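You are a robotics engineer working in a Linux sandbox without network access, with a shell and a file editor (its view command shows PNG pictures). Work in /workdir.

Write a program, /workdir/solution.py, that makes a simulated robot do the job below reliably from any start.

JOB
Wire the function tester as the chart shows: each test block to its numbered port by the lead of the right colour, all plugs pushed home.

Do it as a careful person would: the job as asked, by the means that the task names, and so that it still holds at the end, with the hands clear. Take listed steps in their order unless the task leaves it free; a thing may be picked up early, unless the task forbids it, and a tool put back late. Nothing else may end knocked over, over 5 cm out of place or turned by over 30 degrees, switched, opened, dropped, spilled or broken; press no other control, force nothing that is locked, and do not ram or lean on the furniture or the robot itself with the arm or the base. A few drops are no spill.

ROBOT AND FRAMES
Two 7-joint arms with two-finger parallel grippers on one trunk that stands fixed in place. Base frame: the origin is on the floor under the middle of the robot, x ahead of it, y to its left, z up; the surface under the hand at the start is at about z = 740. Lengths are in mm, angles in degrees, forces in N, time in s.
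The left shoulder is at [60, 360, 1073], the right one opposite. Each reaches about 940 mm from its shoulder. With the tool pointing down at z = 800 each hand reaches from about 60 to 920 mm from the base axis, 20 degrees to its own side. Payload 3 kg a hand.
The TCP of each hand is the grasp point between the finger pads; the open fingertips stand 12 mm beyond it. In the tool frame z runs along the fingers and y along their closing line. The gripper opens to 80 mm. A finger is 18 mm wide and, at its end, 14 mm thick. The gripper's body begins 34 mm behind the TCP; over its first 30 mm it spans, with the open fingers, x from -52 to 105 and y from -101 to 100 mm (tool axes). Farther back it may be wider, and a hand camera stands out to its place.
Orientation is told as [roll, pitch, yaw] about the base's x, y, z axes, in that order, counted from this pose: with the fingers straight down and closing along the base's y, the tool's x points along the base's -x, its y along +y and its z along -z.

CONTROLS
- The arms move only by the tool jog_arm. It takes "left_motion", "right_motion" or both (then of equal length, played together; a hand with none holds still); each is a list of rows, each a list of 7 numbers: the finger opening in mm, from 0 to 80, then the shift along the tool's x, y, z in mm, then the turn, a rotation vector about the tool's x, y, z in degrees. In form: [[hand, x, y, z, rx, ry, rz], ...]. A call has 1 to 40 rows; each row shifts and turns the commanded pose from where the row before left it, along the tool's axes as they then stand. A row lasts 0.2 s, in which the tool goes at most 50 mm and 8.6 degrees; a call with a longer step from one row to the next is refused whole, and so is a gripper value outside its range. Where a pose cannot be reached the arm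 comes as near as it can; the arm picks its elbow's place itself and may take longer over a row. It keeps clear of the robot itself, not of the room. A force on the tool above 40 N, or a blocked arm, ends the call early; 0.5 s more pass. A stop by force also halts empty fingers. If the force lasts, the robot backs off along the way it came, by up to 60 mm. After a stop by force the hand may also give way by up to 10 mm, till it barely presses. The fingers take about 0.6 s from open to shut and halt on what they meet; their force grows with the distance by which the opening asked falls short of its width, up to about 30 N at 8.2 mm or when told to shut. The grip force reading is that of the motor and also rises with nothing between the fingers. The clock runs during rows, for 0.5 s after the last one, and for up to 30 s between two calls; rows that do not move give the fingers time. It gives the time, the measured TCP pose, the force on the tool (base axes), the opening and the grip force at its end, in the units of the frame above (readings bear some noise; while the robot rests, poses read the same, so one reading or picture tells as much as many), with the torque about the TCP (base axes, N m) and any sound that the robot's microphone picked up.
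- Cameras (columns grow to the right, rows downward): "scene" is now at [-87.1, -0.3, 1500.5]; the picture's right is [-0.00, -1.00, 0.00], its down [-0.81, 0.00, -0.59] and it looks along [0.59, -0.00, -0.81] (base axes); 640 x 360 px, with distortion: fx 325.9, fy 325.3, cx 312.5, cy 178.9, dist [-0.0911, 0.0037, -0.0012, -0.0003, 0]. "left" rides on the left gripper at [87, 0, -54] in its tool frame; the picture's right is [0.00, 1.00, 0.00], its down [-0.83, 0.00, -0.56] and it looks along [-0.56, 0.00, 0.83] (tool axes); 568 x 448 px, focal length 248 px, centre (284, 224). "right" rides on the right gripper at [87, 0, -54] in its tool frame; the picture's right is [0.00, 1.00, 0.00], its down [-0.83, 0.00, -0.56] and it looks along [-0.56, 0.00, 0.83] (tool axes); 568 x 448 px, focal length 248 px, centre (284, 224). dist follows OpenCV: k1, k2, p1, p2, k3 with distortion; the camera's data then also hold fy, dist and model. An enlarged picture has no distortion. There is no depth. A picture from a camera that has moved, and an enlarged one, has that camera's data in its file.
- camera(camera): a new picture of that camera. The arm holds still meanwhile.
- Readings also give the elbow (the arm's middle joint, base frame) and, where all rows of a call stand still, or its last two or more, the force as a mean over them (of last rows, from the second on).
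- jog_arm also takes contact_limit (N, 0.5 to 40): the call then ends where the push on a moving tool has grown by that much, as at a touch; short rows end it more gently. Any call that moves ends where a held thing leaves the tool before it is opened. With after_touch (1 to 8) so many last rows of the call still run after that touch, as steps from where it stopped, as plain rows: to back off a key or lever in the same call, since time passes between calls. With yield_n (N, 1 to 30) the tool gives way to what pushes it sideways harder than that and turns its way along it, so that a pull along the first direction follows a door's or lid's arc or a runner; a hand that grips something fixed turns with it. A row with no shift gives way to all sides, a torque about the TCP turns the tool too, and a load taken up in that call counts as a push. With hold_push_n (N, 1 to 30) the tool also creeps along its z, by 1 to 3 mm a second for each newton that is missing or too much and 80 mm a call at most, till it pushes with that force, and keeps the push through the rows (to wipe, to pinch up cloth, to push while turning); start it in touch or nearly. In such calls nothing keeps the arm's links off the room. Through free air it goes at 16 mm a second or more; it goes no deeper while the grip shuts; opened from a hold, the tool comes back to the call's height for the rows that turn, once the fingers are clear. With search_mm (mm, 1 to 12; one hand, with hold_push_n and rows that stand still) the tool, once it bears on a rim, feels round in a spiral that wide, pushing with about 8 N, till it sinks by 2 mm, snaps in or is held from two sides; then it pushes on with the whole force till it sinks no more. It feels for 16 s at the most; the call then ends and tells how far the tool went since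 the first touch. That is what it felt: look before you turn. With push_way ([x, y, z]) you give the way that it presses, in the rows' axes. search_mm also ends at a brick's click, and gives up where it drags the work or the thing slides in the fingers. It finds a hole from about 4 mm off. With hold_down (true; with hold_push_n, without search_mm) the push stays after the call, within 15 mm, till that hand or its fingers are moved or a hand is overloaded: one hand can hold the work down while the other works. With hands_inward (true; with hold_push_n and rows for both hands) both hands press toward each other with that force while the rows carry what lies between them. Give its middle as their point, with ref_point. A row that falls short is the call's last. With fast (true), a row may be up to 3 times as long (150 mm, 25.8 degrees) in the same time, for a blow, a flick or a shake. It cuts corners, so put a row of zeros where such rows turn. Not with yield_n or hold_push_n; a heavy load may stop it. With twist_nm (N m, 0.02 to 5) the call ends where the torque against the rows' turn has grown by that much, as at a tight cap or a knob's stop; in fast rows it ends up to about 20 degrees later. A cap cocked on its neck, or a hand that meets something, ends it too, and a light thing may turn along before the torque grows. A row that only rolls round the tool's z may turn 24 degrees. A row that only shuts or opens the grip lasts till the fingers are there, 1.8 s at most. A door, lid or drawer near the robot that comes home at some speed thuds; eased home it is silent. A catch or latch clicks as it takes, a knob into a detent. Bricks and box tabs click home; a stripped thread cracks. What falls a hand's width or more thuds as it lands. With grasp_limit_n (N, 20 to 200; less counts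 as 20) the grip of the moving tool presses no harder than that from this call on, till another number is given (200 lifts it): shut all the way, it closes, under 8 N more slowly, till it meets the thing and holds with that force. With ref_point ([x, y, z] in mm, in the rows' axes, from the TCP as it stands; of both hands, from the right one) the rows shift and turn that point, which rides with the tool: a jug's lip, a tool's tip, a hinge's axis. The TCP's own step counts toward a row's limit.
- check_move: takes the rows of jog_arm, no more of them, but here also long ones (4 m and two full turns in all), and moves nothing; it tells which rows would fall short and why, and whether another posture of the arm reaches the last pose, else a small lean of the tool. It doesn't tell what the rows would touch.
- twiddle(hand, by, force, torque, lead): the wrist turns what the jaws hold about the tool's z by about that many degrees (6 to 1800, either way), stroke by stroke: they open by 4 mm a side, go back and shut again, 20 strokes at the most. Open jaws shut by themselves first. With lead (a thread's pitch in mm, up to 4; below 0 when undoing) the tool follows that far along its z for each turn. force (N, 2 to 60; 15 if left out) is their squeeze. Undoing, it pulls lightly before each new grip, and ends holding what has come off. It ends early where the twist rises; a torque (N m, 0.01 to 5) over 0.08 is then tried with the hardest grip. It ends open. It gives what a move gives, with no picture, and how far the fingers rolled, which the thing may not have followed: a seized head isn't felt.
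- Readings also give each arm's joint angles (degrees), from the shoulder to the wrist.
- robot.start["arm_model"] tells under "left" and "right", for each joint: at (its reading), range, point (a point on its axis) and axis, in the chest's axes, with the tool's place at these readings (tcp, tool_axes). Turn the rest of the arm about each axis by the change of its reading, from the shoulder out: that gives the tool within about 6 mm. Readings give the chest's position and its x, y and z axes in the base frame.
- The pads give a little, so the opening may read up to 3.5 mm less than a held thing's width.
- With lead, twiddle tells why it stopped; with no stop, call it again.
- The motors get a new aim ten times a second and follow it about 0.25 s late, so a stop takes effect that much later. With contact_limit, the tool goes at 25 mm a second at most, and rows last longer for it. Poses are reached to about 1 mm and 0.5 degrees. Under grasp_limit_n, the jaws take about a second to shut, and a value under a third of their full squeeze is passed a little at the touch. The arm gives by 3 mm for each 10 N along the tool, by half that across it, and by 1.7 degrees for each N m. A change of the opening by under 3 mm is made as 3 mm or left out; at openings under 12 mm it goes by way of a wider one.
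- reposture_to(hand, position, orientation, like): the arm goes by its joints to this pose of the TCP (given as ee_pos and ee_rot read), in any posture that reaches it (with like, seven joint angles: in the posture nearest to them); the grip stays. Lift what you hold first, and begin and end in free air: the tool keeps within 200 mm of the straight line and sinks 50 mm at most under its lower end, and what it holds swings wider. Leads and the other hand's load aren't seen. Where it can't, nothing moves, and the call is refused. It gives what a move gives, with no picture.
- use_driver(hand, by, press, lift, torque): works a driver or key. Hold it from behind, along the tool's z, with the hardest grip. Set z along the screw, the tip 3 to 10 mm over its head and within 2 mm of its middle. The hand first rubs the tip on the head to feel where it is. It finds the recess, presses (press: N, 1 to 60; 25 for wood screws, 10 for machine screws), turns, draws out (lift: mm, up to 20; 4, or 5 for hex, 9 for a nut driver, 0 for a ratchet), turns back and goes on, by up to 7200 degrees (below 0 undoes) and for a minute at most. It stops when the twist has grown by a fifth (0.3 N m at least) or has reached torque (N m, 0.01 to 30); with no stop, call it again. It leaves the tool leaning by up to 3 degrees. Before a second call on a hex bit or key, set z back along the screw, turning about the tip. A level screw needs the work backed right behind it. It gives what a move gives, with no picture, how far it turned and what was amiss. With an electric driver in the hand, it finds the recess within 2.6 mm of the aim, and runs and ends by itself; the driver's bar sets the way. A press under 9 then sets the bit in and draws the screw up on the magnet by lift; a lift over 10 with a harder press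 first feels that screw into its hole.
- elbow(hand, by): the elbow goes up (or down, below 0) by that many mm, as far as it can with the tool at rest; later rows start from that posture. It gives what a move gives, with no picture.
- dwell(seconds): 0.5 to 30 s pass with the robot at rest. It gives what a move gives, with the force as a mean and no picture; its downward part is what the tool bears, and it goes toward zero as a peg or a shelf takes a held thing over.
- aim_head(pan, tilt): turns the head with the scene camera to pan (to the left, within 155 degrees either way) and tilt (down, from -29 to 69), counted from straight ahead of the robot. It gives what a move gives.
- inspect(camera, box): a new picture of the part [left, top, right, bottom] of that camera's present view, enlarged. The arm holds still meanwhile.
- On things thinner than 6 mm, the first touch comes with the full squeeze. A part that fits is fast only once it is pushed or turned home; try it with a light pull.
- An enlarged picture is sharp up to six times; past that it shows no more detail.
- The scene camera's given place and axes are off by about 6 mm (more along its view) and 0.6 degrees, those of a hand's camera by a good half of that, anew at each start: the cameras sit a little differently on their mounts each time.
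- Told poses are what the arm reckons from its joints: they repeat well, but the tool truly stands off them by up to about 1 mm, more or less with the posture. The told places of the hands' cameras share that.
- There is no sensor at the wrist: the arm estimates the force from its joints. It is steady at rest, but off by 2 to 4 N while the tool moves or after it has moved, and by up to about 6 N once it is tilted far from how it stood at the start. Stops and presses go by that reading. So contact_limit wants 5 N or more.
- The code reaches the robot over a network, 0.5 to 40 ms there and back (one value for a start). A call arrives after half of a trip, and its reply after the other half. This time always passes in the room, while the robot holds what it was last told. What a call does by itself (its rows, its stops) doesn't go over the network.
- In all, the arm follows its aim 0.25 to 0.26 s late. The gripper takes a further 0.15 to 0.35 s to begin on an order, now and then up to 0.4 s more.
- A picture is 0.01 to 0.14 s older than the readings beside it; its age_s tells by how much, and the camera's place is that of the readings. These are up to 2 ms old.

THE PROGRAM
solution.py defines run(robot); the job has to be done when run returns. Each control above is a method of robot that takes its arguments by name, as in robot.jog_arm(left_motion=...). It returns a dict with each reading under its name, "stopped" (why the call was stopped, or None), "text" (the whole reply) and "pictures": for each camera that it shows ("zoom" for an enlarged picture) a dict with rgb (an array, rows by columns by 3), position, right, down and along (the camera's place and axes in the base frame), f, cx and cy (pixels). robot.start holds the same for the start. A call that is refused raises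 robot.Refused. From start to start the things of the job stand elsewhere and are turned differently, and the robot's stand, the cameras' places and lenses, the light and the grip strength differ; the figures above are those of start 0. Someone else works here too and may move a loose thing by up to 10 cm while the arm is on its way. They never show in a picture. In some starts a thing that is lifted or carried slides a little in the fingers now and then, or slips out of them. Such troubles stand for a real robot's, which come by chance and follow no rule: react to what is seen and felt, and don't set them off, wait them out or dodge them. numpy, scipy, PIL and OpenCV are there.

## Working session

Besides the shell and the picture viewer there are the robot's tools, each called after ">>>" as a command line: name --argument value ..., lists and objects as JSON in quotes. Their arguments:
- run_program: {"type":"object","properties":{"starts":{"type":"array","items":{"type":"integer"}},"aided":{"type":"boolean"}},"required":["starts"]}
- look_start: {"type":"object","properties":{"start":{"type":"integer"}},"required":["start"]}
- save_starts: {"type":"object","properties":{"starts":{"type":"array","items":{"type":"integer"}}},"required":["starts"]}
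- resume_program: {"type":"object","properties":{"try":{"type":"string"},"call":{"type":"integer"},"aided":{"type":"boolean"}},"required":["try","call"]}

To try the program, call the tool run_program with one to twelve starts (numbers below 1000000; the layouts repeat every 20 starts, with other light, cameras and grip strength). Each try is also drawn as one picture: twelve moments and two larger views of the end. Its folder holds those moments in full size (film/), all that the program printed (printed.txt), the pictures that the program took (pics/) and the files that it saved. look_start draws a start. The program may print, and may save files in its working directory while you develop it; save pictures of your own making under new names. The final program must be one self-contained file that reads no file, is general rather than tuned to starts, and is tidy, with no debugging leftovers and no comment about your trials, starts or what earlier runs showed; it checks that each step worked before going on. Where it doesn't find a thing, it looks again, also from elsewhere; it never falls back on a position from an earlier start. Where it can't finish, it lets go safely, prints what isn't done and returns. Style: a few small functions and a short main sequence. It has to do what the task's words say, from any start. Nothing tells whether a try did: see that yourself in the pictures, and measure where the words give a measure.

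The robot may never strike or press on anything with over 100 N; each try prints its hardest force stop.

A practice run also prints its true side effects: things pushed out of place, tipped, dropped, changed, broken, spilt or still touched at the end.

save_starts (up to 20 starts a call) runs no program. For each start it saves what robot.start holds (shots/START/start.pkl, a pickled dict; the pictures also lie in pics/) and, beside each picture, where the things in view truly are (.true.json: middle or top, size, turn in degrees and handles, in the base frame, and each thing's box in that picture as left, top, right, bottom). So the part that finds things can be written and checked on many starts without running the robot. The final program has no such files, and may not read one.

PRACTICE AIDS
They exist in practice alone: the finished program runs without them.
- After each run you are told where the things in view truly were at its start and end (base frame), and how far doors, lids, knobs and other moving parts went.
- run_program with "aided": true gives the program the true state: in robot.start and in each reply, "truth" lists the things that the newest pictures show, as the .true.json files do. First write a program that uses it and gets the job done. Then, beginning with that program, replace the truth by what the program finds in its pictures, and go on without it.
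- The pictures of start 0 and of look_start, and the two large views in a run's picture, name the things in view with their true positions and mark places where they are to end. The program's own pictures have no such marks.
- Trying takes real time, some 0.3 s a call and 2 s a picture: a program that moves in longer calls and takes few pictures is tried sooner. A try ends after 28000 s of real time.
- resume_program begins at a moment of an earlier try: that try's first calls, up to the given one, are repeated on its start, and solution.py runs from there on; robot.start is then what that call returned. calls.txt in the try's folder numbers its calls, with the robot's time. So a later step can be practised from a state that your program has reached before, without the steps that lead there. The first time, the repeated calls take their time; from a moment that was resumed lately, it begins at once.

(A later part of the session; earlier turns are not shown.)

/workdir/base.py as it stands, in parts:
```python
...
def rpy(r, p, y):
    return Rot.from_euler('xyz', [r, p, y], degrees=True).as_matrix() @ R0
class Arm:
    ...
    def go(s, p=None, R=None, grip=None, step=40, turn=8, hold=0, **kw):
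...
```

```bash
cd /workdir && ls runs/003_start0 runs/003_start0/pics runs/003_start0/film; cat runs/003_start0/calls.txt; cat runs/003_start0/pics/*zoom*.json; cat > sheet.py <<'EOF'
import sys, cv2, numpy as np
# usage: sheet.py out cols scale files...
out, cols, sc = sys.argv[1], int(sys.argv[2]), float(sys.argv[3])
ims=[]
for f in sys.argv[4:]:
    im=cv2.imread(f); im=cv2.resize(im,None,fx=sc,fy=sc,interpolation=cv2.INTER_AREA if sc<1 else cv2.INTER_CUBIC)
    cv2.putText(im,f.split('/')[-1][:-4],(4,14),0,0.45,(0,255,255),1); ims.append(im)
h=max(i.shape[0] for i in ims); w=max(i.shape[1] for i in ims)
rows=(len(ims)+cols-1)//cols
S=np.zeros((rows*h,cols*w,3),np.uint8)
for k,i in enumerate(ims): S[k//cols*h:k//cols*h+i.shape[0],k%cols*w:k%cols*w+i.shape[1]]=i
cv2.imwrite(out,S)
EOF
python3 sheet.py tmp/a.png 3 1 $(ls runs/003_start0/pics/*.png | grep -v 000_)
```

```text
runs/003_start0:
calls.txt
film
film.png
pics
printed.txt
solution.py

runs/003_start0/film:
00_0s.png
01_0s.png
02_4s.png
03_4s.png
04_4s.png
05_4s.png
06_9s.png
07_9s.png
08_9s.png
09_9s.png
10_10s.png
11_10s.png

runs/003_start0/pics:
000_left.json
000_left.png
000_right.json
000_right.png
000_scene.json
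000_scene.png
003_scene.json
003_scene.png
004_zoom.json
004_zoom.png
005_zoom.json
005_zoom.png
006_zoom.json
006_zoom.png
007_zoom.json
007_zoom.png
009_left.json
009_left.png
010_zoom.json
010_zoom.png
013_left.json
013_left.png
014_zoom.json
014_zoom.png
016_left.json
016_left.png
017_zoom.json
017_zoom.png
1 1.9 s jog_arm
2 3.8 s jog_arm
3 3.8 s camera
4 3.8 s inspect
5 3.8 s inspect
6 3.9 s inspect
7 3.9 s inspect
8 7.0 s jog_arm
9 7.0 s camera
10 7.0 s inspect
11 8.9 s jog_arm
12 8.9 s camera
13 8.9 s inspect
14 9.7 s jog_arm
15 9.7 s camera
16 9.7 s inspect
{"position": [-87.1, -0.2, 1500.5], "right": [-0.0035, -1.0, 0.0001], "down": [-0.8062, 0.0027, -0.5917], "along": [0.5917, -0.0021, -0.8062], "f": 916.1, "cx": 445.1, "cy": 524.9, "age_s": 0.04}{"position": [-87.1, -0.2, 1500.5], "right": [-0.0035, -1.0, 0.0001], "down": [-0.8061, 0.0028, -0.5917], "along": [0.5917, -0.0021, -0.8062], "f": 1926.8, "cx": 376.9, "cy": 410.9, "age_s": 0.05}{"position": [-87.2, -0.3, 1500.5], "right": [-0.0035, -1.0, 0.0], "down": [-0.8061, 0.0028, -0.5917], "along": [0.5917, -0.0021, -0.8061], "f": 1892.8, "cx": 968.7, "cy": 350.9, "age_s": 0.037}{"position": [-87.2, -0.3, 1500.5], "right": [-0.0035, -1.0, 0.0], "down": [-0.8061, 0.0029, -0.5917], "along": [0.5917, -0.0021, -0.8061], "f": 1905.3, "cx": -194.3, "cy": 351.4, "age_s": 0.047}{"position": [382.0, 28.8, 903.2], "right": [-0.0032, 1.0, 0.0024], "down": [0.8273, 0.0013, 0.5619], "along": [0.5618, 0.0038, -0.8273], "f": 496.2, "cx": 284.0, "cy": 224.0, "age_s": 0.032}{"position": [382.2, 299.5, 883.3], "right": [-0.0019, 1.0, -0.0028], "down": [0.8264, 0.0031, 0.563], "along": [0.563, -0.0012, -0.8264], "f": 496.2, "cx": 284.0, "cy": 224.0, "age_s": 0.022}{"position": [381.7, 309.0, 853.9], "right": [-0.0022, 1.0, -0.0004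], "down": [0.8271, 0.002, 0.5621], "along": [0.5621, 0.001, -0.8271], "f": 992.4, "cx": 284.0, "cy": 224.0, "age_s": 0.031}
```

View /workdir/tmp/a.png

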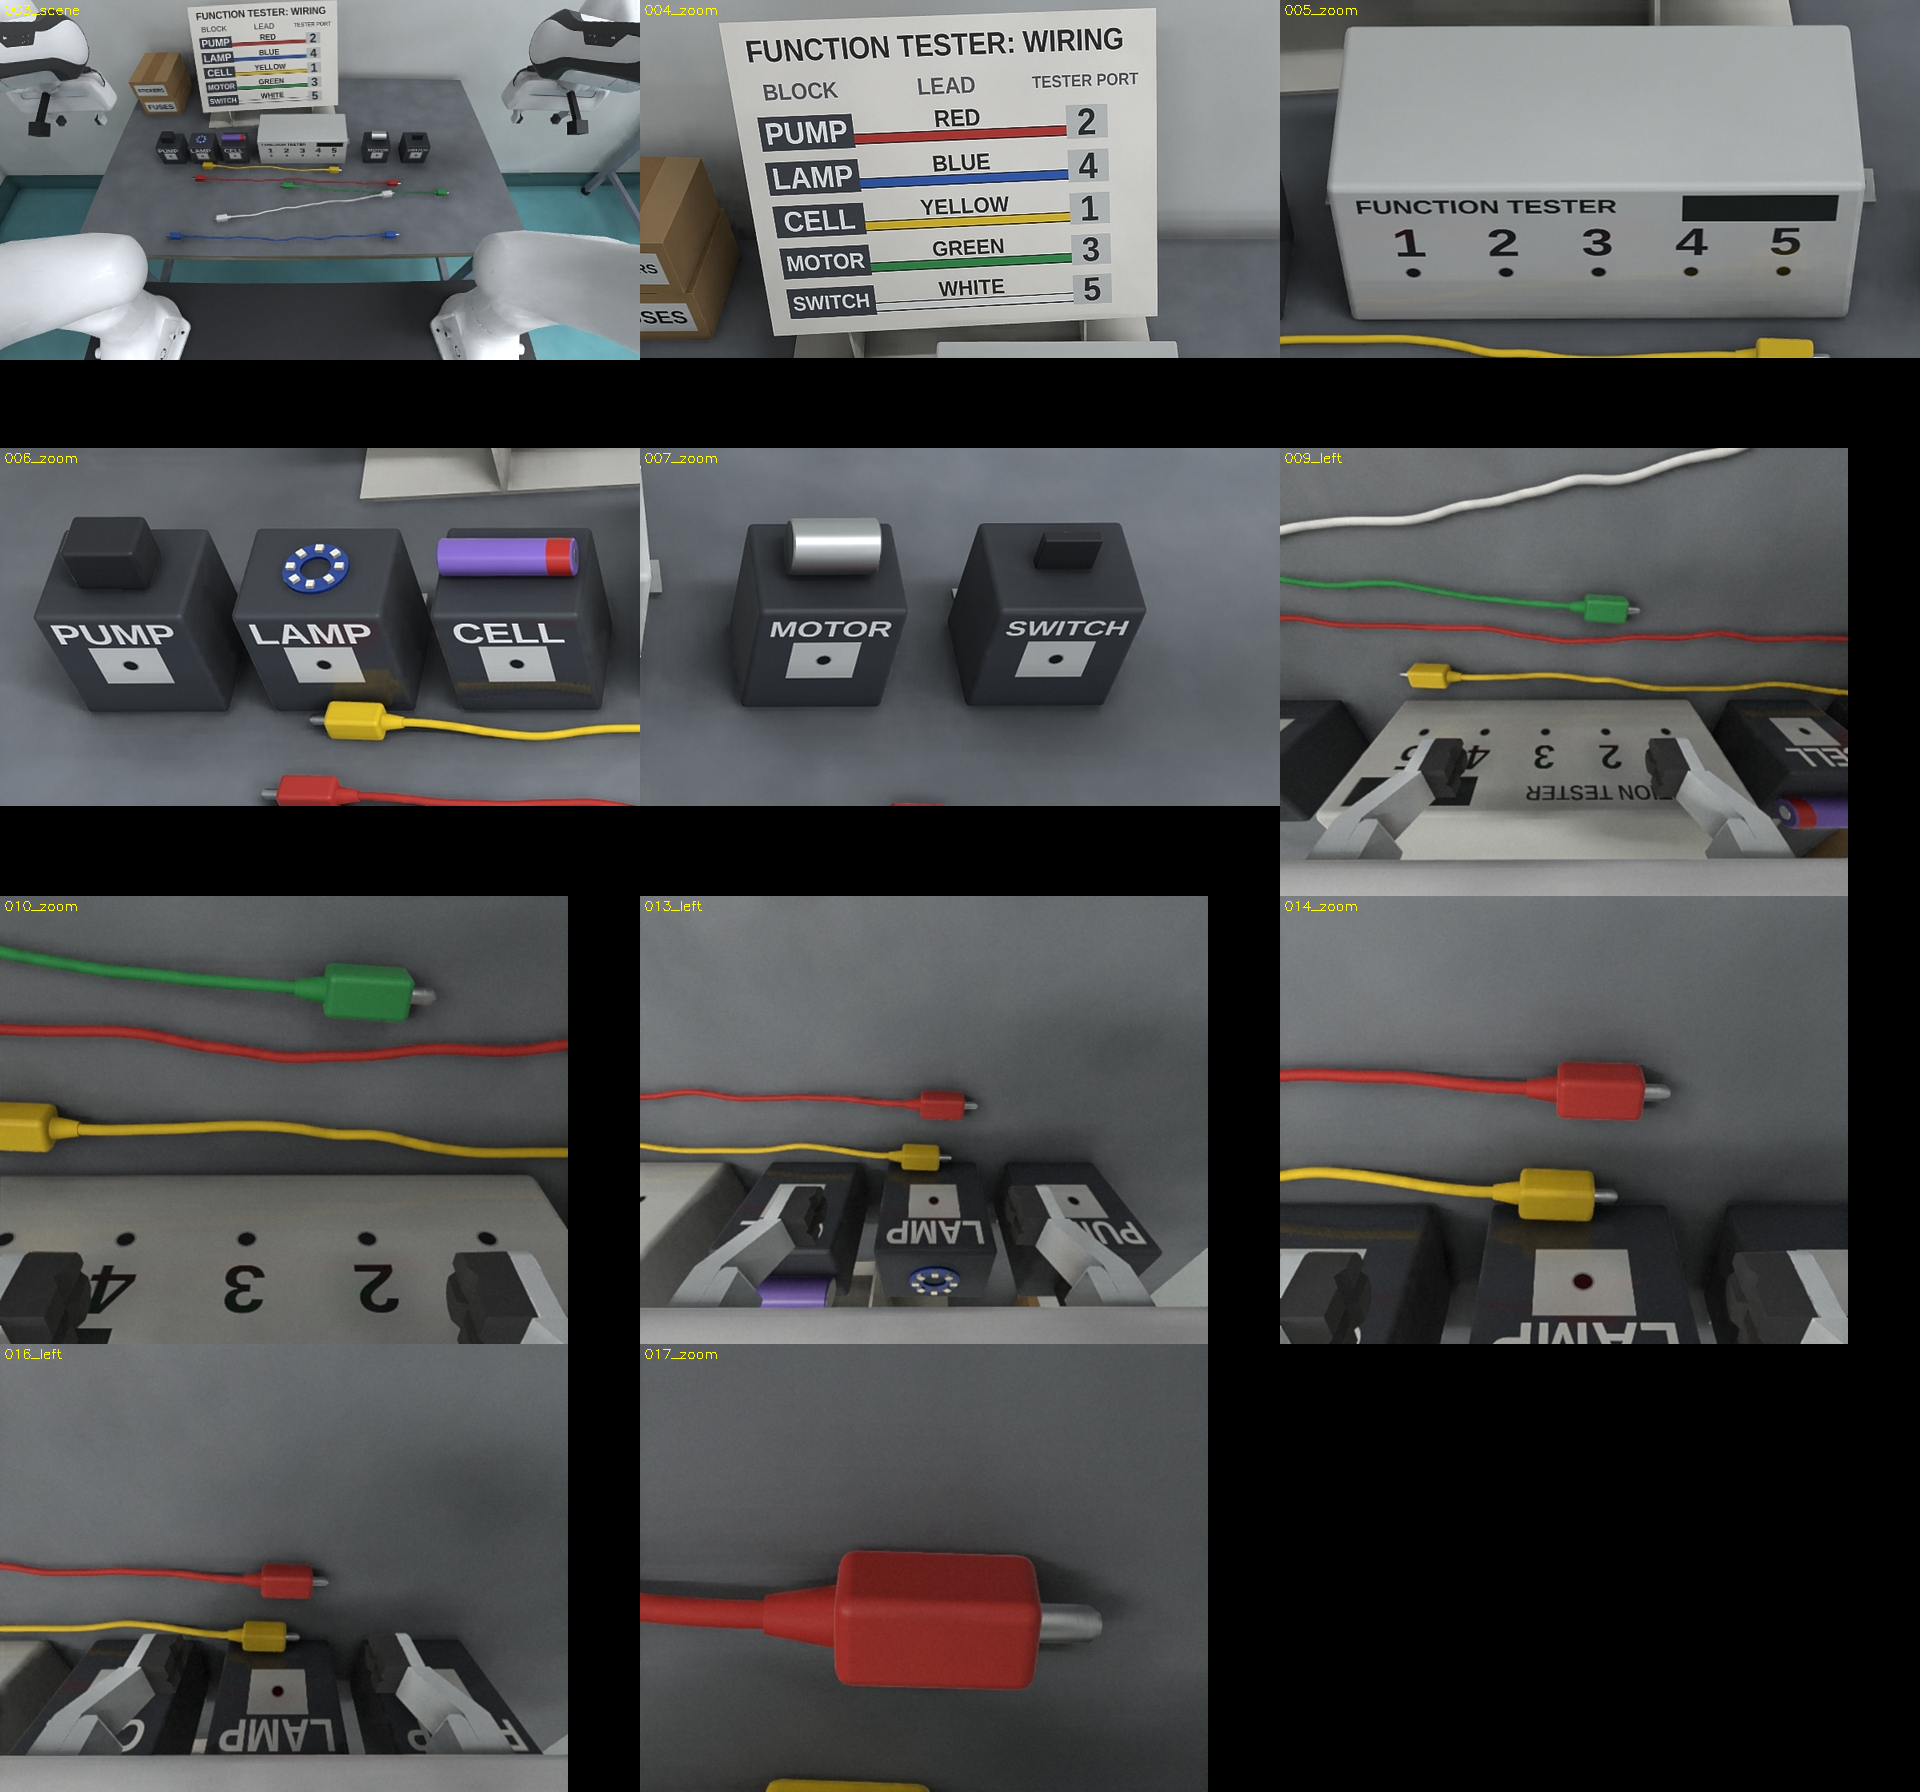

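```bash
cd /workdir && cat > util.py <<'EOF'
import json, numpy as np, cv2, glob, pickle
def load(path):
    d=json.load(open(path+'.json')); 
    for k in ('position','right','down','along'): d[k]=np.array(d[k])
    d['rgb']=cv2.imread(path+'.png')[:,:,::-1].copy(); return d
def ray(p,u,v):
    x,y=(u-p['cx'])/p['f'],(v-p['cy'])/p.get('fy',p['f'])
    if 'dist' in p: x,y=cv2.undistortPoints(np.array([[[x,y]]],float),np.eye(3),np.array(p['dist'],float))[0,0]
    d=p['along']+x*p['right']+y*p['down']; return d/np.linalg.norm(d)
def onz(p,u,v,z):
    d=ray(p,u,v); return p['position']+d*(z-p['position'][2])/d[2]
def onx(p,u,v,x):
    d=ray(p,u,v); return p['position']+d*(x-p['position'][0])/d[0]
def tri(obs):
    A=np.zeros((3,3));b=np.zeros(3)
    for p,u,v in obs:
        d=ray(p,u,v);M=np.eye(3)-np.outer(d,d);A+=M;b+=M@p['position']
    return np.linalg.solve(A,b)
EOF
python3 -c "
from util import *
np.set_printoptions(precision=1,suppress=True)
P=lambda n: load('runs/003_start0/pics/'+n)
a=P('005_zoom'); b=P('010_zoom'); c=P('006_zoom'); d=P('014_zoom'); e=P('017_zoom'); f=P('007_zoom')
print('tester bottom',onz(a,75,317,740),onz(a,568,316,740), onz(b,530,280,740), onz(b,0,280,740))
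for u,ub in [(133,487),(226,367),(318,246),(411,125),(503,4)]: print(tri([(a,u,272),(b,ub,343)]), onx(b,ub,343,onz(b,300,280,740)[0]))
X=onz(a,300,317,740)[0]
print('top',onx(a,48,187,X),onx(a,583,185,X))
print('blocks bottom',[onz(c,u,262,740) for u in (90,230,283,418,455,597)], [onz(f,u,258,740) for u in (103,240,330,463)])
print('lamp',tri([(c,324,216),(d,303,385)]),onz(d,300,310,740))
X=onz(c,350,262,740)[0]
print('top',onx(c,233,168,X),onx(c,425,168,X)); print('sq',[onx(c,*q,X) for q in [(283,199),(357,199),(366,234),(297,234)]])
print([onx(c,*q,X) for q in [(131,217),(324,216),(517,216)]],[onx(f,*q,X) for q in [(183,212),(416,211)]])
print('plug',[onz(e,*q,747.5) for q in [(124,278),(198,278),(400,280),(462,280),(430,259),(430,298)]],[onz(e,*q,755) for q in [(195,270),(400,270),(195,342),(400,342)]])
"
```

```text
tester bottom [530.7 150.9 740. ] [530.5 -99.5 740. ] [521.9 135.7 740. ] [522.1 -92.4 740. ]
[555.  122.7 745.9] [522.  105.  775.7]
[575.2  74.9 725.1] [522.   60.4 775.7]
[515.4  21.2 786.8] [522.   15.5 775.7]
[508.7 -20.6 793.6] [522.  -29.4 775.7]
[512.8 -64.1 789.3] [522.  -74.1 775.7]
top [530.3 151.3 836.7] [530.3 -98.7 837.2]
blocks bottom [array([529.5, 451.1, 740. ]), array([529.3, 378.9, 740. ]), array([529.2, 351.5, 740. ]), array([528.9, 281.8, 740. ]), array([528.9, 262.7, 740. ]), array([528.6, 189.4, 740. ])] [array([ 530. , -155.2,  740. ]), array([ 529.8, -225.6,  740. ]), array([ 529.6, -271.8,  740. ]), array([ 529.4, -340.1,  740. ])]
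lamp [510.7 308.8 790.4] [521.  305.7 740. ]
top [529.1 354.5 812.6] [529.1 261.5 812.2]
sq [array([529.1, 337. , 789.6]), array([529.1, 300.4, 789.5]), array([529.1, 302.9, 762.5]), array([529.1, 337.8, 762.6])]
[array([529.1, 417. , 776.2]), array([529.1, 320.3, 776.6]), array([529.1, 223.8, 776.2])] [array([ 529.1, -190.2,  777.3]), array([ 529.1, -306.2,  777.5])]
plug [array([462.9, 287.6, 747.5]), array([462.8, 297.6, 747.5]), array([463.1, 324.8, 747.5]), array([463.1, 333.1, 747.5]), array([459.6, 328.5, 747.5]), array([466.2, 329.1, 747.5])] [array([455.9, 298.1, 755. ]), array([455.8, 323.6, 755. ]), array([467.6, 297.5, 755. ]), array([467.6, 324.4, 755. ])]
```

View /workdir/runs/003_start0/film.png

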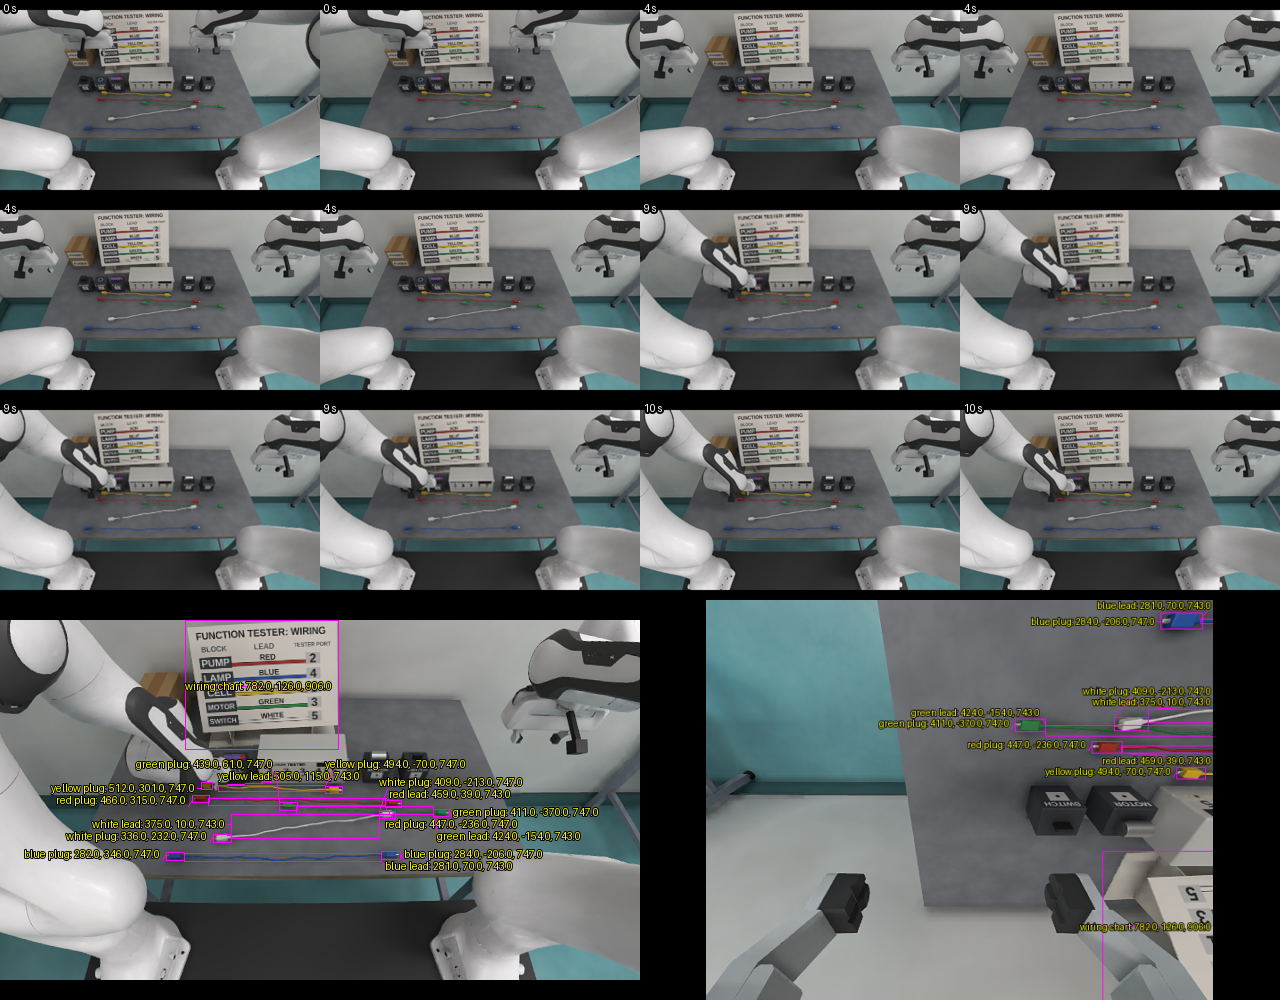

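```bash
cd /workdir && cat base.py > solution.py; cat >> solution.py <<'EOF'
def proj(p, X):
    d = np.array(X) - p['position']; z = d @ p['along']
    return p['cx'] + p['f'] * (d @ p['right']) / z, p['cy'] + p['f'] * (d @ p['down']) / z
def run(robot):
    L, Rr = Arm(robot, 'left'), Arm(robot, 'right')
    Rr.go([400, -480, 1050])
    cam = robot.start['pictures']['scene']
    def shot(A):
        u, v = proj(cam, A.p - A.R[:, 2] * 50)
        robot.inspect(camera='scene', box=[int(u - 100), int(v - 56), int(u + 100), int(v + 56)])
    # side view: closing line along the line of sight
    L.go([400, 0, 950], rpy(0, -50, 0) @ Rot.from_euler('z', 90, degrees=True).as_matrix(), grip=15); shot(L)
    L.go([400, 0, 950], rpy(0, -50, 0) @ Rot.from_euler('z', -90, degrees=True).as_matrix(), grip=15); shot(L)
    L.go([400, 0, 950], rpy(0, -50, 0), grip=15); shot(L)
    robot.camera(camera='left')
    L.go([400, 480, 1050], rpy(0, 0, 0))
    Rr.go([400, 0, 950], rpy(0, -50, 0) @ Rot.from_euler('z', 90, degrees=True).as_matrix(), grip=15); shot(Rr)
    Rr.go([400, 0, 950], rpy(0, -50, 0), grip=15); shot(Rr)
    robot.camera(camera='right')
EOF
```

```text
(no output)
```

>>> run_program --starts '[0]'

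```text
start 0: the program ran to its end; ended at 25 s after 14 calls; force stops 0; side effects: none; picture: runs/004_start0/film.png
truly, at the start (base frame, mm): red lead middle [459.0, 39.0, 743.0]; red plug middle [466.0, 315.0, 747.0], turned -91.0 degrees; red plug middle [447.0, -236.0, 747.0], turned -99.0 degrees; blue lead middle [281.0, 70.0, 743.0]; blue plug middle [282.0, 346.0, 747.0], turned -89.0 degrees; blue plug middle [284.0, -206.0, 747.0], turned -84.0 degrees; yellow lead middle [505.0, 115.0, 743.0]; yellow plug middle [512.0, 301.0, 747.0], turned -103.0 degrees; yellow plug middle [494.0, -70.0, 747.0], turned -81.0 degrees; green lead middle [424.0, -154.0, 743.0]; green plug middle [439.0, 61.0, 747.0], turned 80.0 degrees; green plug middle [411.0, -370.0, 747.0], turned -134.0 degrees; white lead middle [375.0, 10.0, 743.0]; white plug middle [336.0, 232.0, 747.0], turned 103.0 degrees; white plug middle [409.0, -213.0, 747.0], turned 96.0 degrees; wiring chart middle [782.0, 126.0, 906.0], turned -86.0 degrees
truly, at the end (base frame, mm): red lead middle [459.0, 39.0, 743.0]; red plug middle [466.0, 315.0, 747.0], turned -91.0 degrees; red plug middle [447.0, -236.0, 747.0], turned -99.0 degrees; blue lead middle [281.0, 70.0, 743.0]; blue plug middle [282.0, 346.0, 747.0], turned -89.0 degrees; yellow lead middle [505.0, 115.0, 743.0]; yellow plug middle [512.0, 301.0, 747.0], turned -103.0 degrees; yellow plug middle [494.0, -70.0, 747.0], turned -81.0 degrees; green lead middle [424.0, -154.0, 743.0]; green plug middle [439.0, 61.0, 747.0], turned 80.0 degrees; green plug middle [411.0, -370.0, 747.0], turned -134.0 degrees; white lead middle [375.0, 10.0, 743.0]; white plug middle [336.0, 232.0, 747.0], turned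 103.0 degrees; white plug middle [409.0, -213.0, 747.0], turned 96.0 degrees; wiring chart middle [782.0, 126.0, 906.0], turned -86.0 degrees
right go [ 400. -480. 1050.] -> [ 400.2 -480.6 1050.1] [0.2, -0.1, 0.1] F [-0.9, -0.5, -0.7] w 80.0 None []
left go [400.   0. 950.] -> [ 3.999e+02 -7.000e-01  9.504e+02] [50.2, 0.0, -90.0] F [1.1, 3.1, 2.4] w 15.4 None []
left go [400.   0. 950.] -> [ 4.0e+02 -2.0e-01  9.5e+02] [-49.7, 0.4, 90.3] F [1.2, 3.4, 1.1] w 15.4 None []
left go [400.   0. 950.] -> [ 4.006e+02 -1.000e-01  9.500e+02] [0.7, -49.9, -0.6] F [1.6, 1.3, 2.1] w 15.4 None []
left go [ 400.  480. 1050.] -> [ 400.   479.4 1048.7] [-0.6, -0.4, -0.3] F [-0.4, -1.1, -0.6] w 15.4 None []
right go [400.   0. 950.] -> [ 4.009e+02 -2.000e-01  9.474e+02] [49.9, 0.0, -90.3] F [-3.7, -0.4, 1.0] w 14.6 None []
right go [400.   0. 950.] -> [3.999e+02 5.000e-01 9.507e+02] [-0.7, -49.9, 0.9] F [-4.6, 0.0, -0.8] w 14.6 None []
```

```bash
cd /workdir && python3 sheet.py tmp/a.png 3 1 $(ls runs/004_start0/pics/*.png | grep -v 000_)
```

```text
(no output)
```

View /workdir/tmp/a.png

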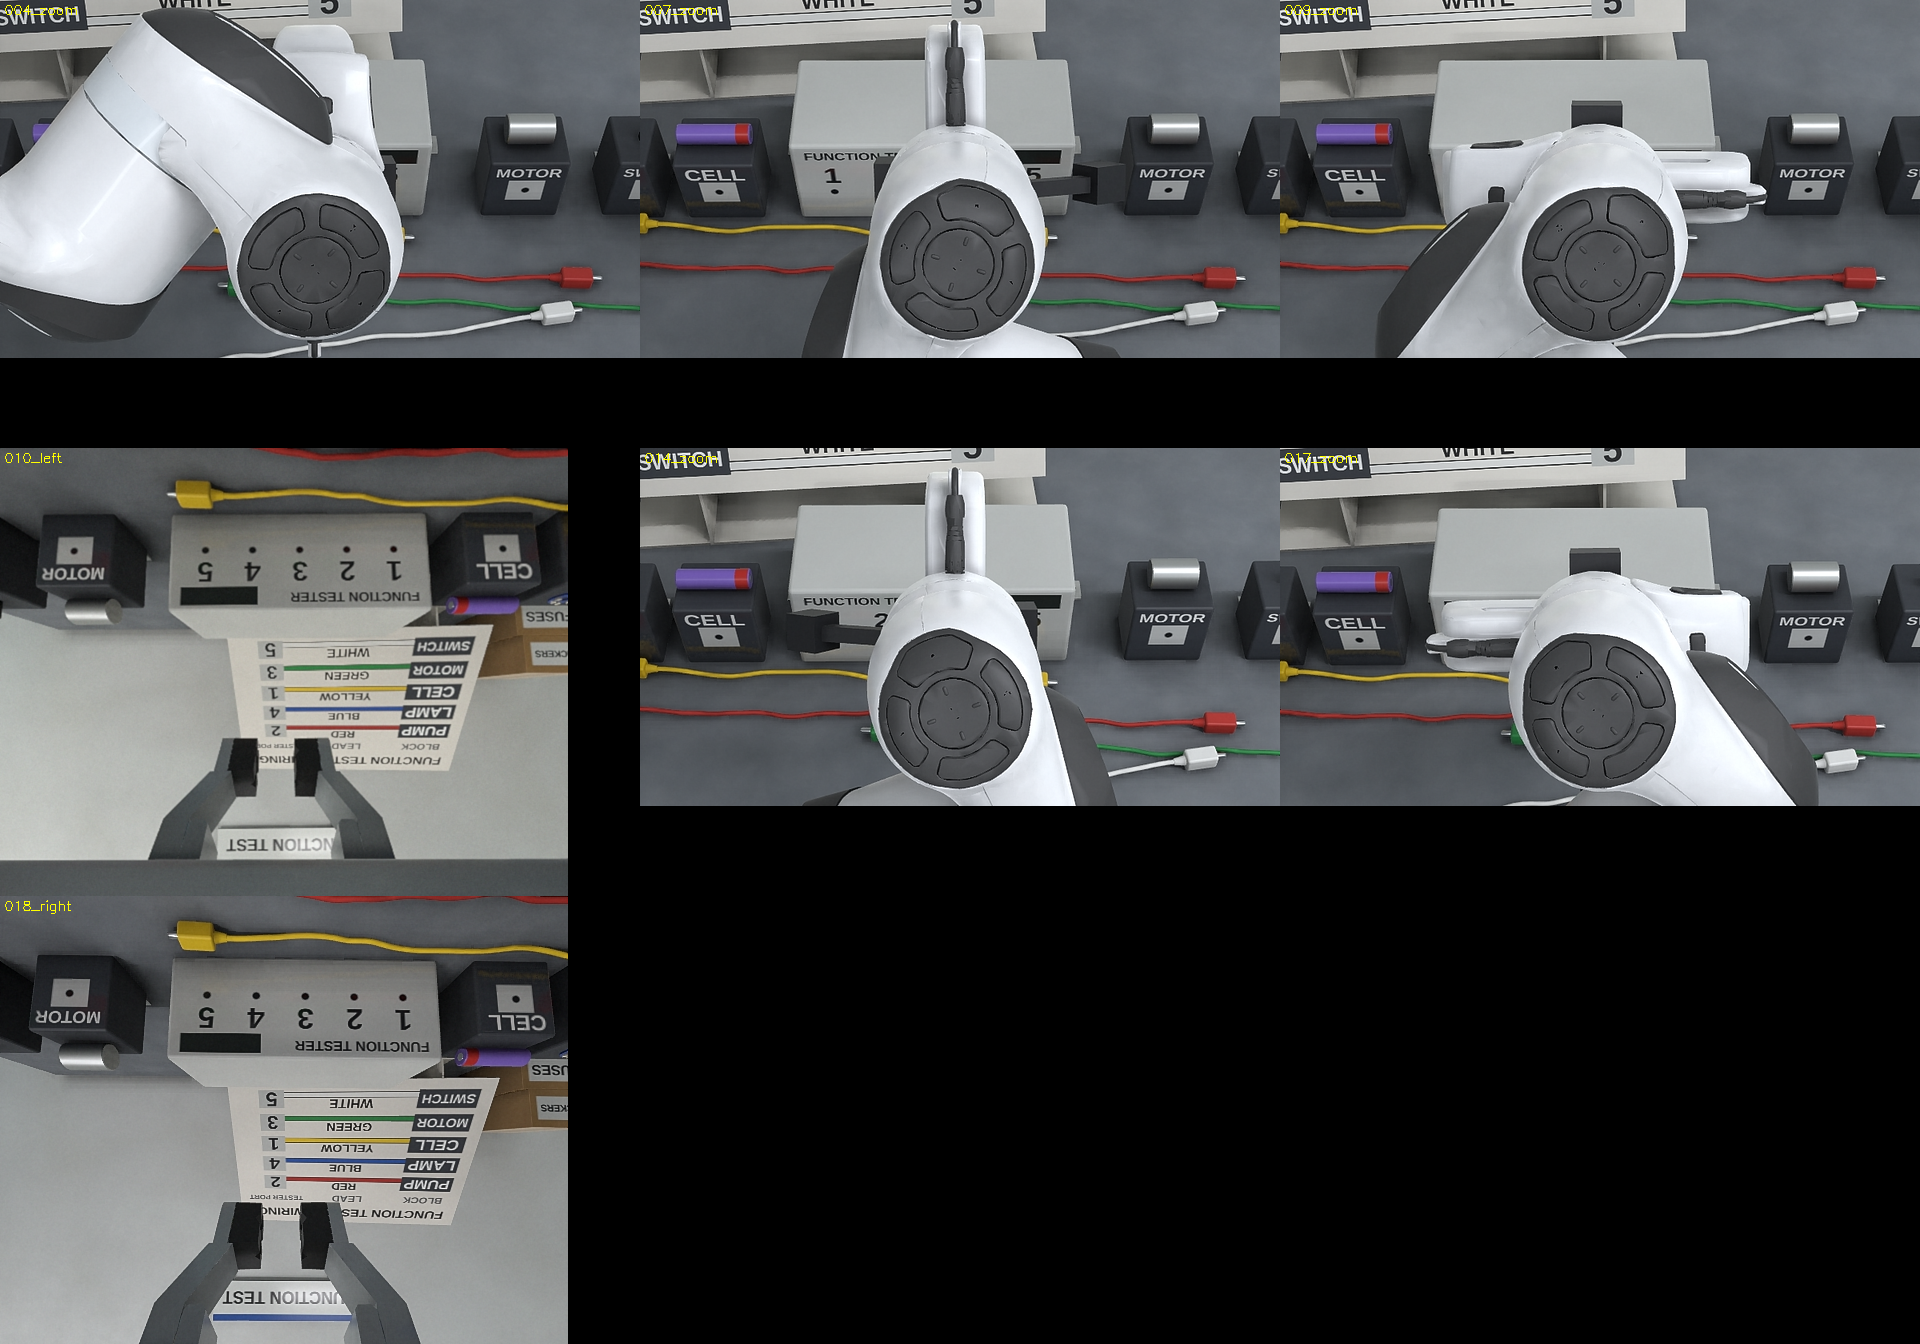

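```bash
cd /workdir && cat base.py > solution.py; cat >> solution.py <<'EOF'
def run(robot):
    L, Rr = Arm(robot, 'left'), Arm(robot, 'right')
    Rr.go([400, -250, 1060], rpy(0, -56, 90))
    L.go([400, 120, 950], rpy(0, 0, 0), grip=15)
    box = [284 - 110, 224 - 87, 284 + 110, 224 + 87]
    robot.inspect(camera='right', box=box)
    L.go([400, 120, 950], rpy(0, 0, 90), grip=15)
    robot.inspect(camera='right', box=box)
    L.go([400, 120, 950], rpy(0, 0, -90), grip=15)
    robot.inspect(camera='right', box=box)
    L.go([400, 250, 1060], rpy(0, -56, -90), grip=80)
    Rr.go([400, -120, 950], rpy(0, 0, 0), grip=15)
    robot.inspect(camera='left', box=box)
    Rr.go([400, -120, 950], rpy(0, 0, 90), grip=15)
    robot.inspect(camera='left', box=box)
    Rr.go([400, -120, 950], rpy(0, 0, -90), grip=15)
    robot.inspect(camera='left', box=box)
EOF
```

```text
(no output)
```

>>> run_program --starts '[0]' --aided true

```text
start 0: the program ran to its end; ended at 26 s after 14 calls; force stops 0; side effects: none; picture: runs/005_start0/film.png
truly, at the start (base frame, mm): red lead middle [459.0, 39.0, 743.0]; red plug middle [466.0, 315.0, 747.0], turned -91.0 degrees; red plug middle [447.0, -236.0, 747.0], turned -99.0 degrees; blue lead middle [281.0, 70.0, 743.0]; blue plug middle [282.0, 346.0, 747.0], turned -89.0 degrees; blue plug middle [284.0, -206.0, 747.0], turned -84.0 degrees; yellow lead middle [505.0, 115.0, 743.0]; yellow plug middle [512.0, 301.0, 747.0], turned -103.0 degrees; yellow plug middle [494.0, -70.0, 747.0], turned -81.0 degrees; green lead middle [424.0, -154.0, 743.0]; green plug middle [439.0, 61.0, 747.0], turned 80.0 degrees; green plug middle [411.0, -370.0, 747.0], turned -134.0 degrees; white lead middle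 [375.0, 10.0, 743.0]; white plug middle [336.0, 232.0, 747.0], turned 103.0 degrees; white plug middle [409.0, -213.0, 747.0], turned 96.0 degrees; wiring chart middle [782.0, 126.0, 906.0], turned -86.0 degrees
truly, at the end (base frame, mm): red lead middle [459.0, 39.0, 743.0]; red plug middle [466.0, 315.0, 747.0], turned -91.0 degrees; red plug middle [447.0, -236.0, 747.0], turned -99.0 degrees; blue lead middle [281.0, 70.0, 743.0]; blue plug middle [282.0, 346.0, 747.0], turned -89.0 degrees; blue plug middle [284.0, -206.0, 747.0], turned -84.0 degrees; yellow lead middle [505.0, 115.0, 743.0]; yellow plug middle [512.0, 301.0, 747.0], turned -103.0 degrees; yellow plug middle [494.0, -70.0, 747.0], turned -81.0 degrees; green lead middle [424.0, -154.0, 743.0]; green plug middle [439.0, 61.0, 747.0], turned 80.0 degrees; green plug middle [411.0, -370.0, 747.0], turned -134.0 degrees; white lead middle [375.0, 10.0, 743.0]; white plug middle [336.0, 232.0, 747.0], turned 103.0 degrees; white plug middle [409.0, -213.0, 747.0], turned 96.0 degrees; wiring chart middle [782.0, 126.0, 906.0], turned -86.0 degrees
right go [ 400. -250. 1060.] -> [ 399.5 -249.9 1059.9] [-0.3, -56.1, 90.5] F [0.3, -2.4, -2.3] w 80.0 None []
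left go [400. 120. 950.] -> [399.3 119.3 949.7] [0.3, 0.0, 0.3] F [0.8, -0.3, 0.5] w 15.4 None []
left go [400. 120. 950.] -> [401.2 120.9 949.8] [-0.1, 0.1, 89.8] F [-1.3, -0.9, -0.1] w 15.4 None []
left go [400. 120. 950.] -> [399.3 119.4 949.9] [-0.1, -0.1, -90.3] F [0.8, 0.1, -0.1] w 15.4 None []
left go [ 400.  250. 1060.] -> [ 400.1  250.6 1060. ] [0.4, -56.1, -90.2] F [0.4, -0.5, 3.5] w 79.8 None []
right go [ 400. -120.  950.] -> [ 400.8 -120.9  950.3] [-0.3, -0.1, -0.2] F [-1.5, 0.1, 0.0] w 14.7 None []
right go [ 400. -120.  950.] -> [ 400.  -119.5  949.9] [0.5, -0.2, 90.2] F [-1.5, -0.2, -1.8] w 14.7 None []
right go [ 400. -120.  950.] -> [ 399.5 -118.9  950.5] [0.3, -0.1, -90.1] F [-0.8, -0.3, 1.1] w 14.7 None []
```

```bash
cd /workdir && python3 - <<'EOF'
import cv2,glob,numpy as np
fs=[f for f in sorted(glob.glob('runs/005_start0/pics/*zoom.png'))]
print(fs)
ims=[cv2.imread(f)[::-1,::-1] for f in fs]
cv2.imwrite('tmp/a.png',np.vstack([np.hstack(ims[:3]),np.hstack(ims[3:])]))
EOF
```

```text
['runs/005_start0/pics/003_zoom.png', 'runs/005_start0/pics/006_zoom.png', 'runs/005_start0/pics/009_zoom.png', 'runs/005_start0/pics/013_zoom.png', 'runs/005_start0/pics/015_zoom.png', 'runs/005_start0/pics/018_zoom.png']
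```

View /workdir/tmp/a.png

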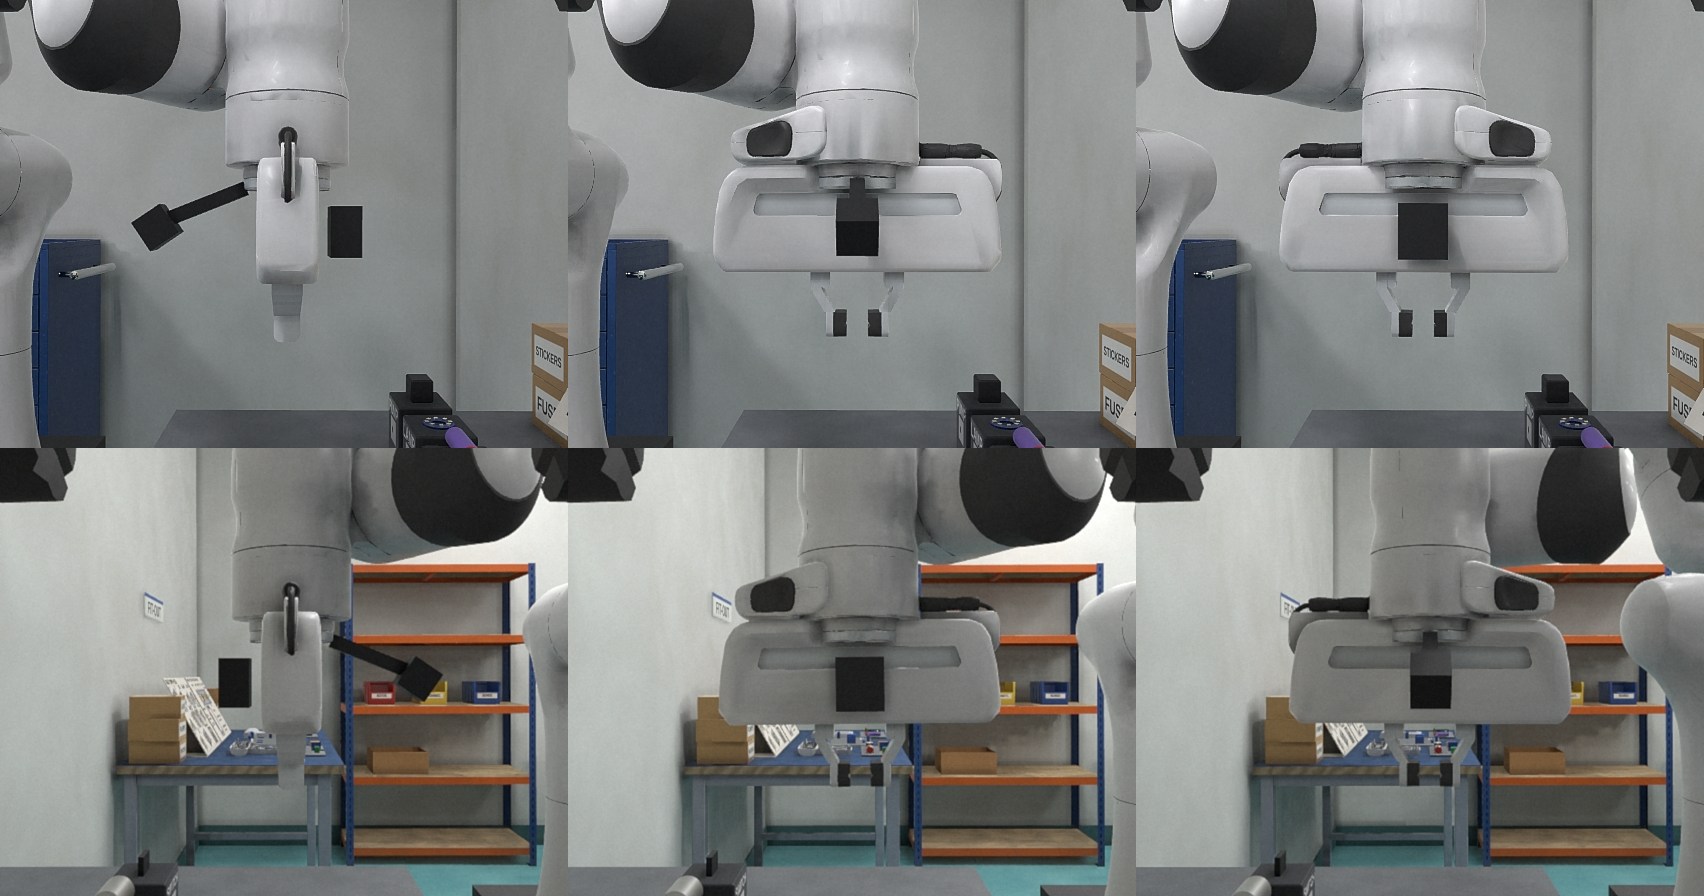

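```bash
cd /workdir && python3 -c "
from util import *
from base import rpy
np.set_printoptions(precision=1,suppress=True)
P=lambda n: load('runs/005_start0/pics/'+n)
def ony(p,u,v,y):
    d=ray(p,567-u,447-v); return p['position']+d*(y-p['position'][1])/d[1]
a=P('003_zoom'); T=np.array([399.3,119.3,949.7]); R=rpy(.3,0,.3)
for n,u,v,dy in [('cam',132,226,-13),('cam',155,251,-13),('cam',183,231,-13),('cam',161,203,-13),('box',329,258,-16),('box',362,258,-16),('box',362,206,-16),('body',257,282,-95),('body',317,282,-95),('fing',274,340,-20),('fing',299,340,-20),('fing',271,290,-25),('fing',303,290,-25),('flange',226,163,0),('flange',349,163,0)]:
    print(n,R.T@(ony(a,u,v,T[1]+dy)-T))
a=P('009_zoom'); T=np.array([399.3,119.4,949.9]); R=rpy(-.1,-.1,-90.3)
for n,u,v,dy in [('box',1398,259,-52),('box',1448,204,-52),('body',1280,268,-15),('body',1567,268,-15),('tip',1392,336,-9),('tip',1412,336,-9),('tip',1434,336,-9),('tip',1455,336,-9),('pad',1455,310,-9),('fing',1377,288,-10),('fing',1470,288,-10),('fing',1470,272,-10)]:
    print(n,R.T@(ony(a,u-1136,v,T[1]+dy)-T))
im=cv2.imread('runs/005_start0/pics/009_zoom.png')[::-1,::-1][250:350,220:360]; im2=cv2.imread('runs/005_start0/pics/003_zoom.png')[::-1,::-1][250:350,220:360]
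cv2.imwrite('tmp/a.png',cv2.resize(np.hstack([im,im2]),None,fx=4,fy=4,interpolation=cv2.INTER_CUBIC))
"
```

```text
cam [108.6 -12.1 -67.4]
cam [ 92.4 -12.3 -49.8]
cam [ 72.7 -12.3 -63.9]
cam [ 88.2 -12.1 -83.6]
box [-29.8 -15.9 -45.1]
box [-52.8 -16.  -45.2]
box [-52.8 -15.9 -81.4]
body [ 17.3 -94.7 -35.8]
body [-17.2 -94.9 -35.8]
fing [  8.5 -20.   11.3]
fing [ -8.8 -20.1  11.3]
fing [ 10.5 -24.8 -23.7]
fing [-11.4 -24.9 -23.8]
flange [  43.6    0.8 -113. ]
flange [ -45.4    0.4 -113. ]
box [-52.2 -15.2 -46. ]
box [-52.1  16.9 -81.4]
body [-15.6 -99.4 -37.7]
body [-14.5 101.5 -38.1]
tip [ -9.1 -21.1  10.7]
tip [-9.  -7.  10.7]
tip [-8.9  8.6 10.7]
tip [-8.9 23.5 10.6]
pad [-8.9 23.5 -7.8]
fing [-10.2 -31.8 -23.4]
fing [ -9.9  34.  -23.5]
fing [ -9.9  34.  -34.8]
```

View /workdir/tmp/a.png

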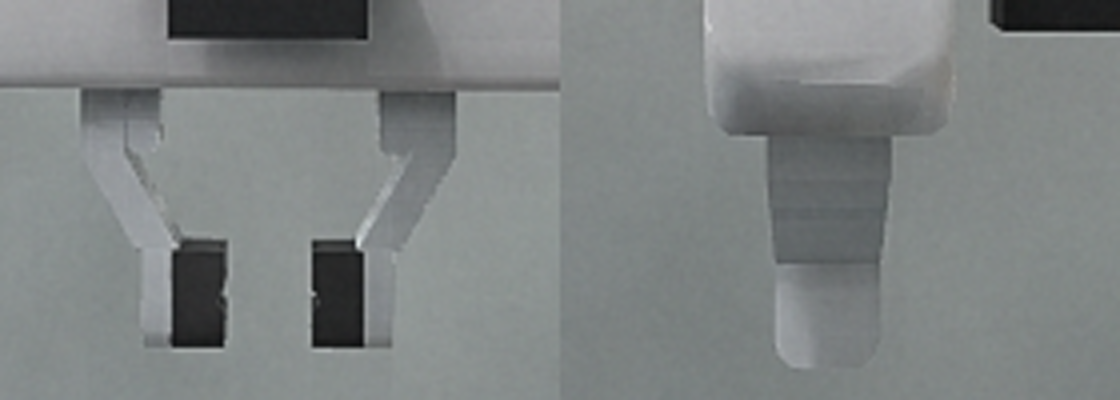

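```bash
cd /workdir && cat >> base.py <<'EOF'
def lean(heading, tilt=35.0):
    """tool x (camera side) toward heading and raised; fingers point toward heading and down"""
    c, s = np.cos(np.radians(heading)), np.sin(np.radians(heading)); t = np.radians(tilt)
    f, up = np.array([c, s, 0.]), np.array([0, 0, 1.])
    x = f * np.cos(t) + up * np.sin(t); z = f * np.sin(t) - up * np.cos(t)
    return np.column_stack([x, np.cross(z, x), z])
def unit(h): return np.array([np.cos(np.radians(h)), np.sin(np.radians(h)), 0])
def plugs(r, col):
    return [(t['centre'], t['yaw'], t['tilt']) for t in r['truth'] if t['name'] == col + ' plug']
def zoom(robot, side, u, v, k):
    return robot.inspect(camera=side, box=[int(u - 284 / k), int(v - 224 / k), int(u + 284 / k), int(v + 224 / k)])
np.set_printoptions(precision=1, suppress=True)
EOF
python3 -c "
from util import *
d=load('runs/003_start0/pics/014_zoom'); print(onx(d,303,385,521))"
cat base.py > solution.py; cat >> solution.py <<'EOF'
import time
def run(robot):
    t0 = time.time()
    L, Rr = Arm(robot, 'left'), Arm(robot, 'right')
    Rr.go([400, -480, 1050])
    P = np.array([282, 346, 747.5]); h = 91
    L.go([350, 346, 950], lean(h), grip=28); print(L.r['left_joint angles'])
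    G = P - 4.5 * unit(h) + [0, 0, 8.3]
    L.go(G + [0, 0, 60], lean(h)); print(L.r['left_joint angles'])
    robot.camera(camera='left')
    L.go(G + [0, 0, 10], lean(h))
    L.go(G, lean(h), contact_limit=8)
    robot.camera(camera='left')
    L.go(grip=0, hold=2); print(L.r['left_gripper_force'])
    zoom(robot, 'left', 284, 320, 3)
    L.go(G + [0, 0, 60], lean(h))
    zoom(robot, 'left', 284, 320, 3)
    L.go([400, 314, 790], lean(0)); print(L.r['left_joint angles'])
    print(plugs(robot.camera(camera='left'), 'blue'))
    zoom(robot, 'left', 284, 320, 3)
    L.go([485, 314, 784], lean(0))
    print(plugs(robot.camera(camera='left'), 'blue'))
    robot.camera(camera='scene')
    print('real', time.time() - t0)
EOF
```

```text
[521.         305.86272481 775.7706151 ]
```

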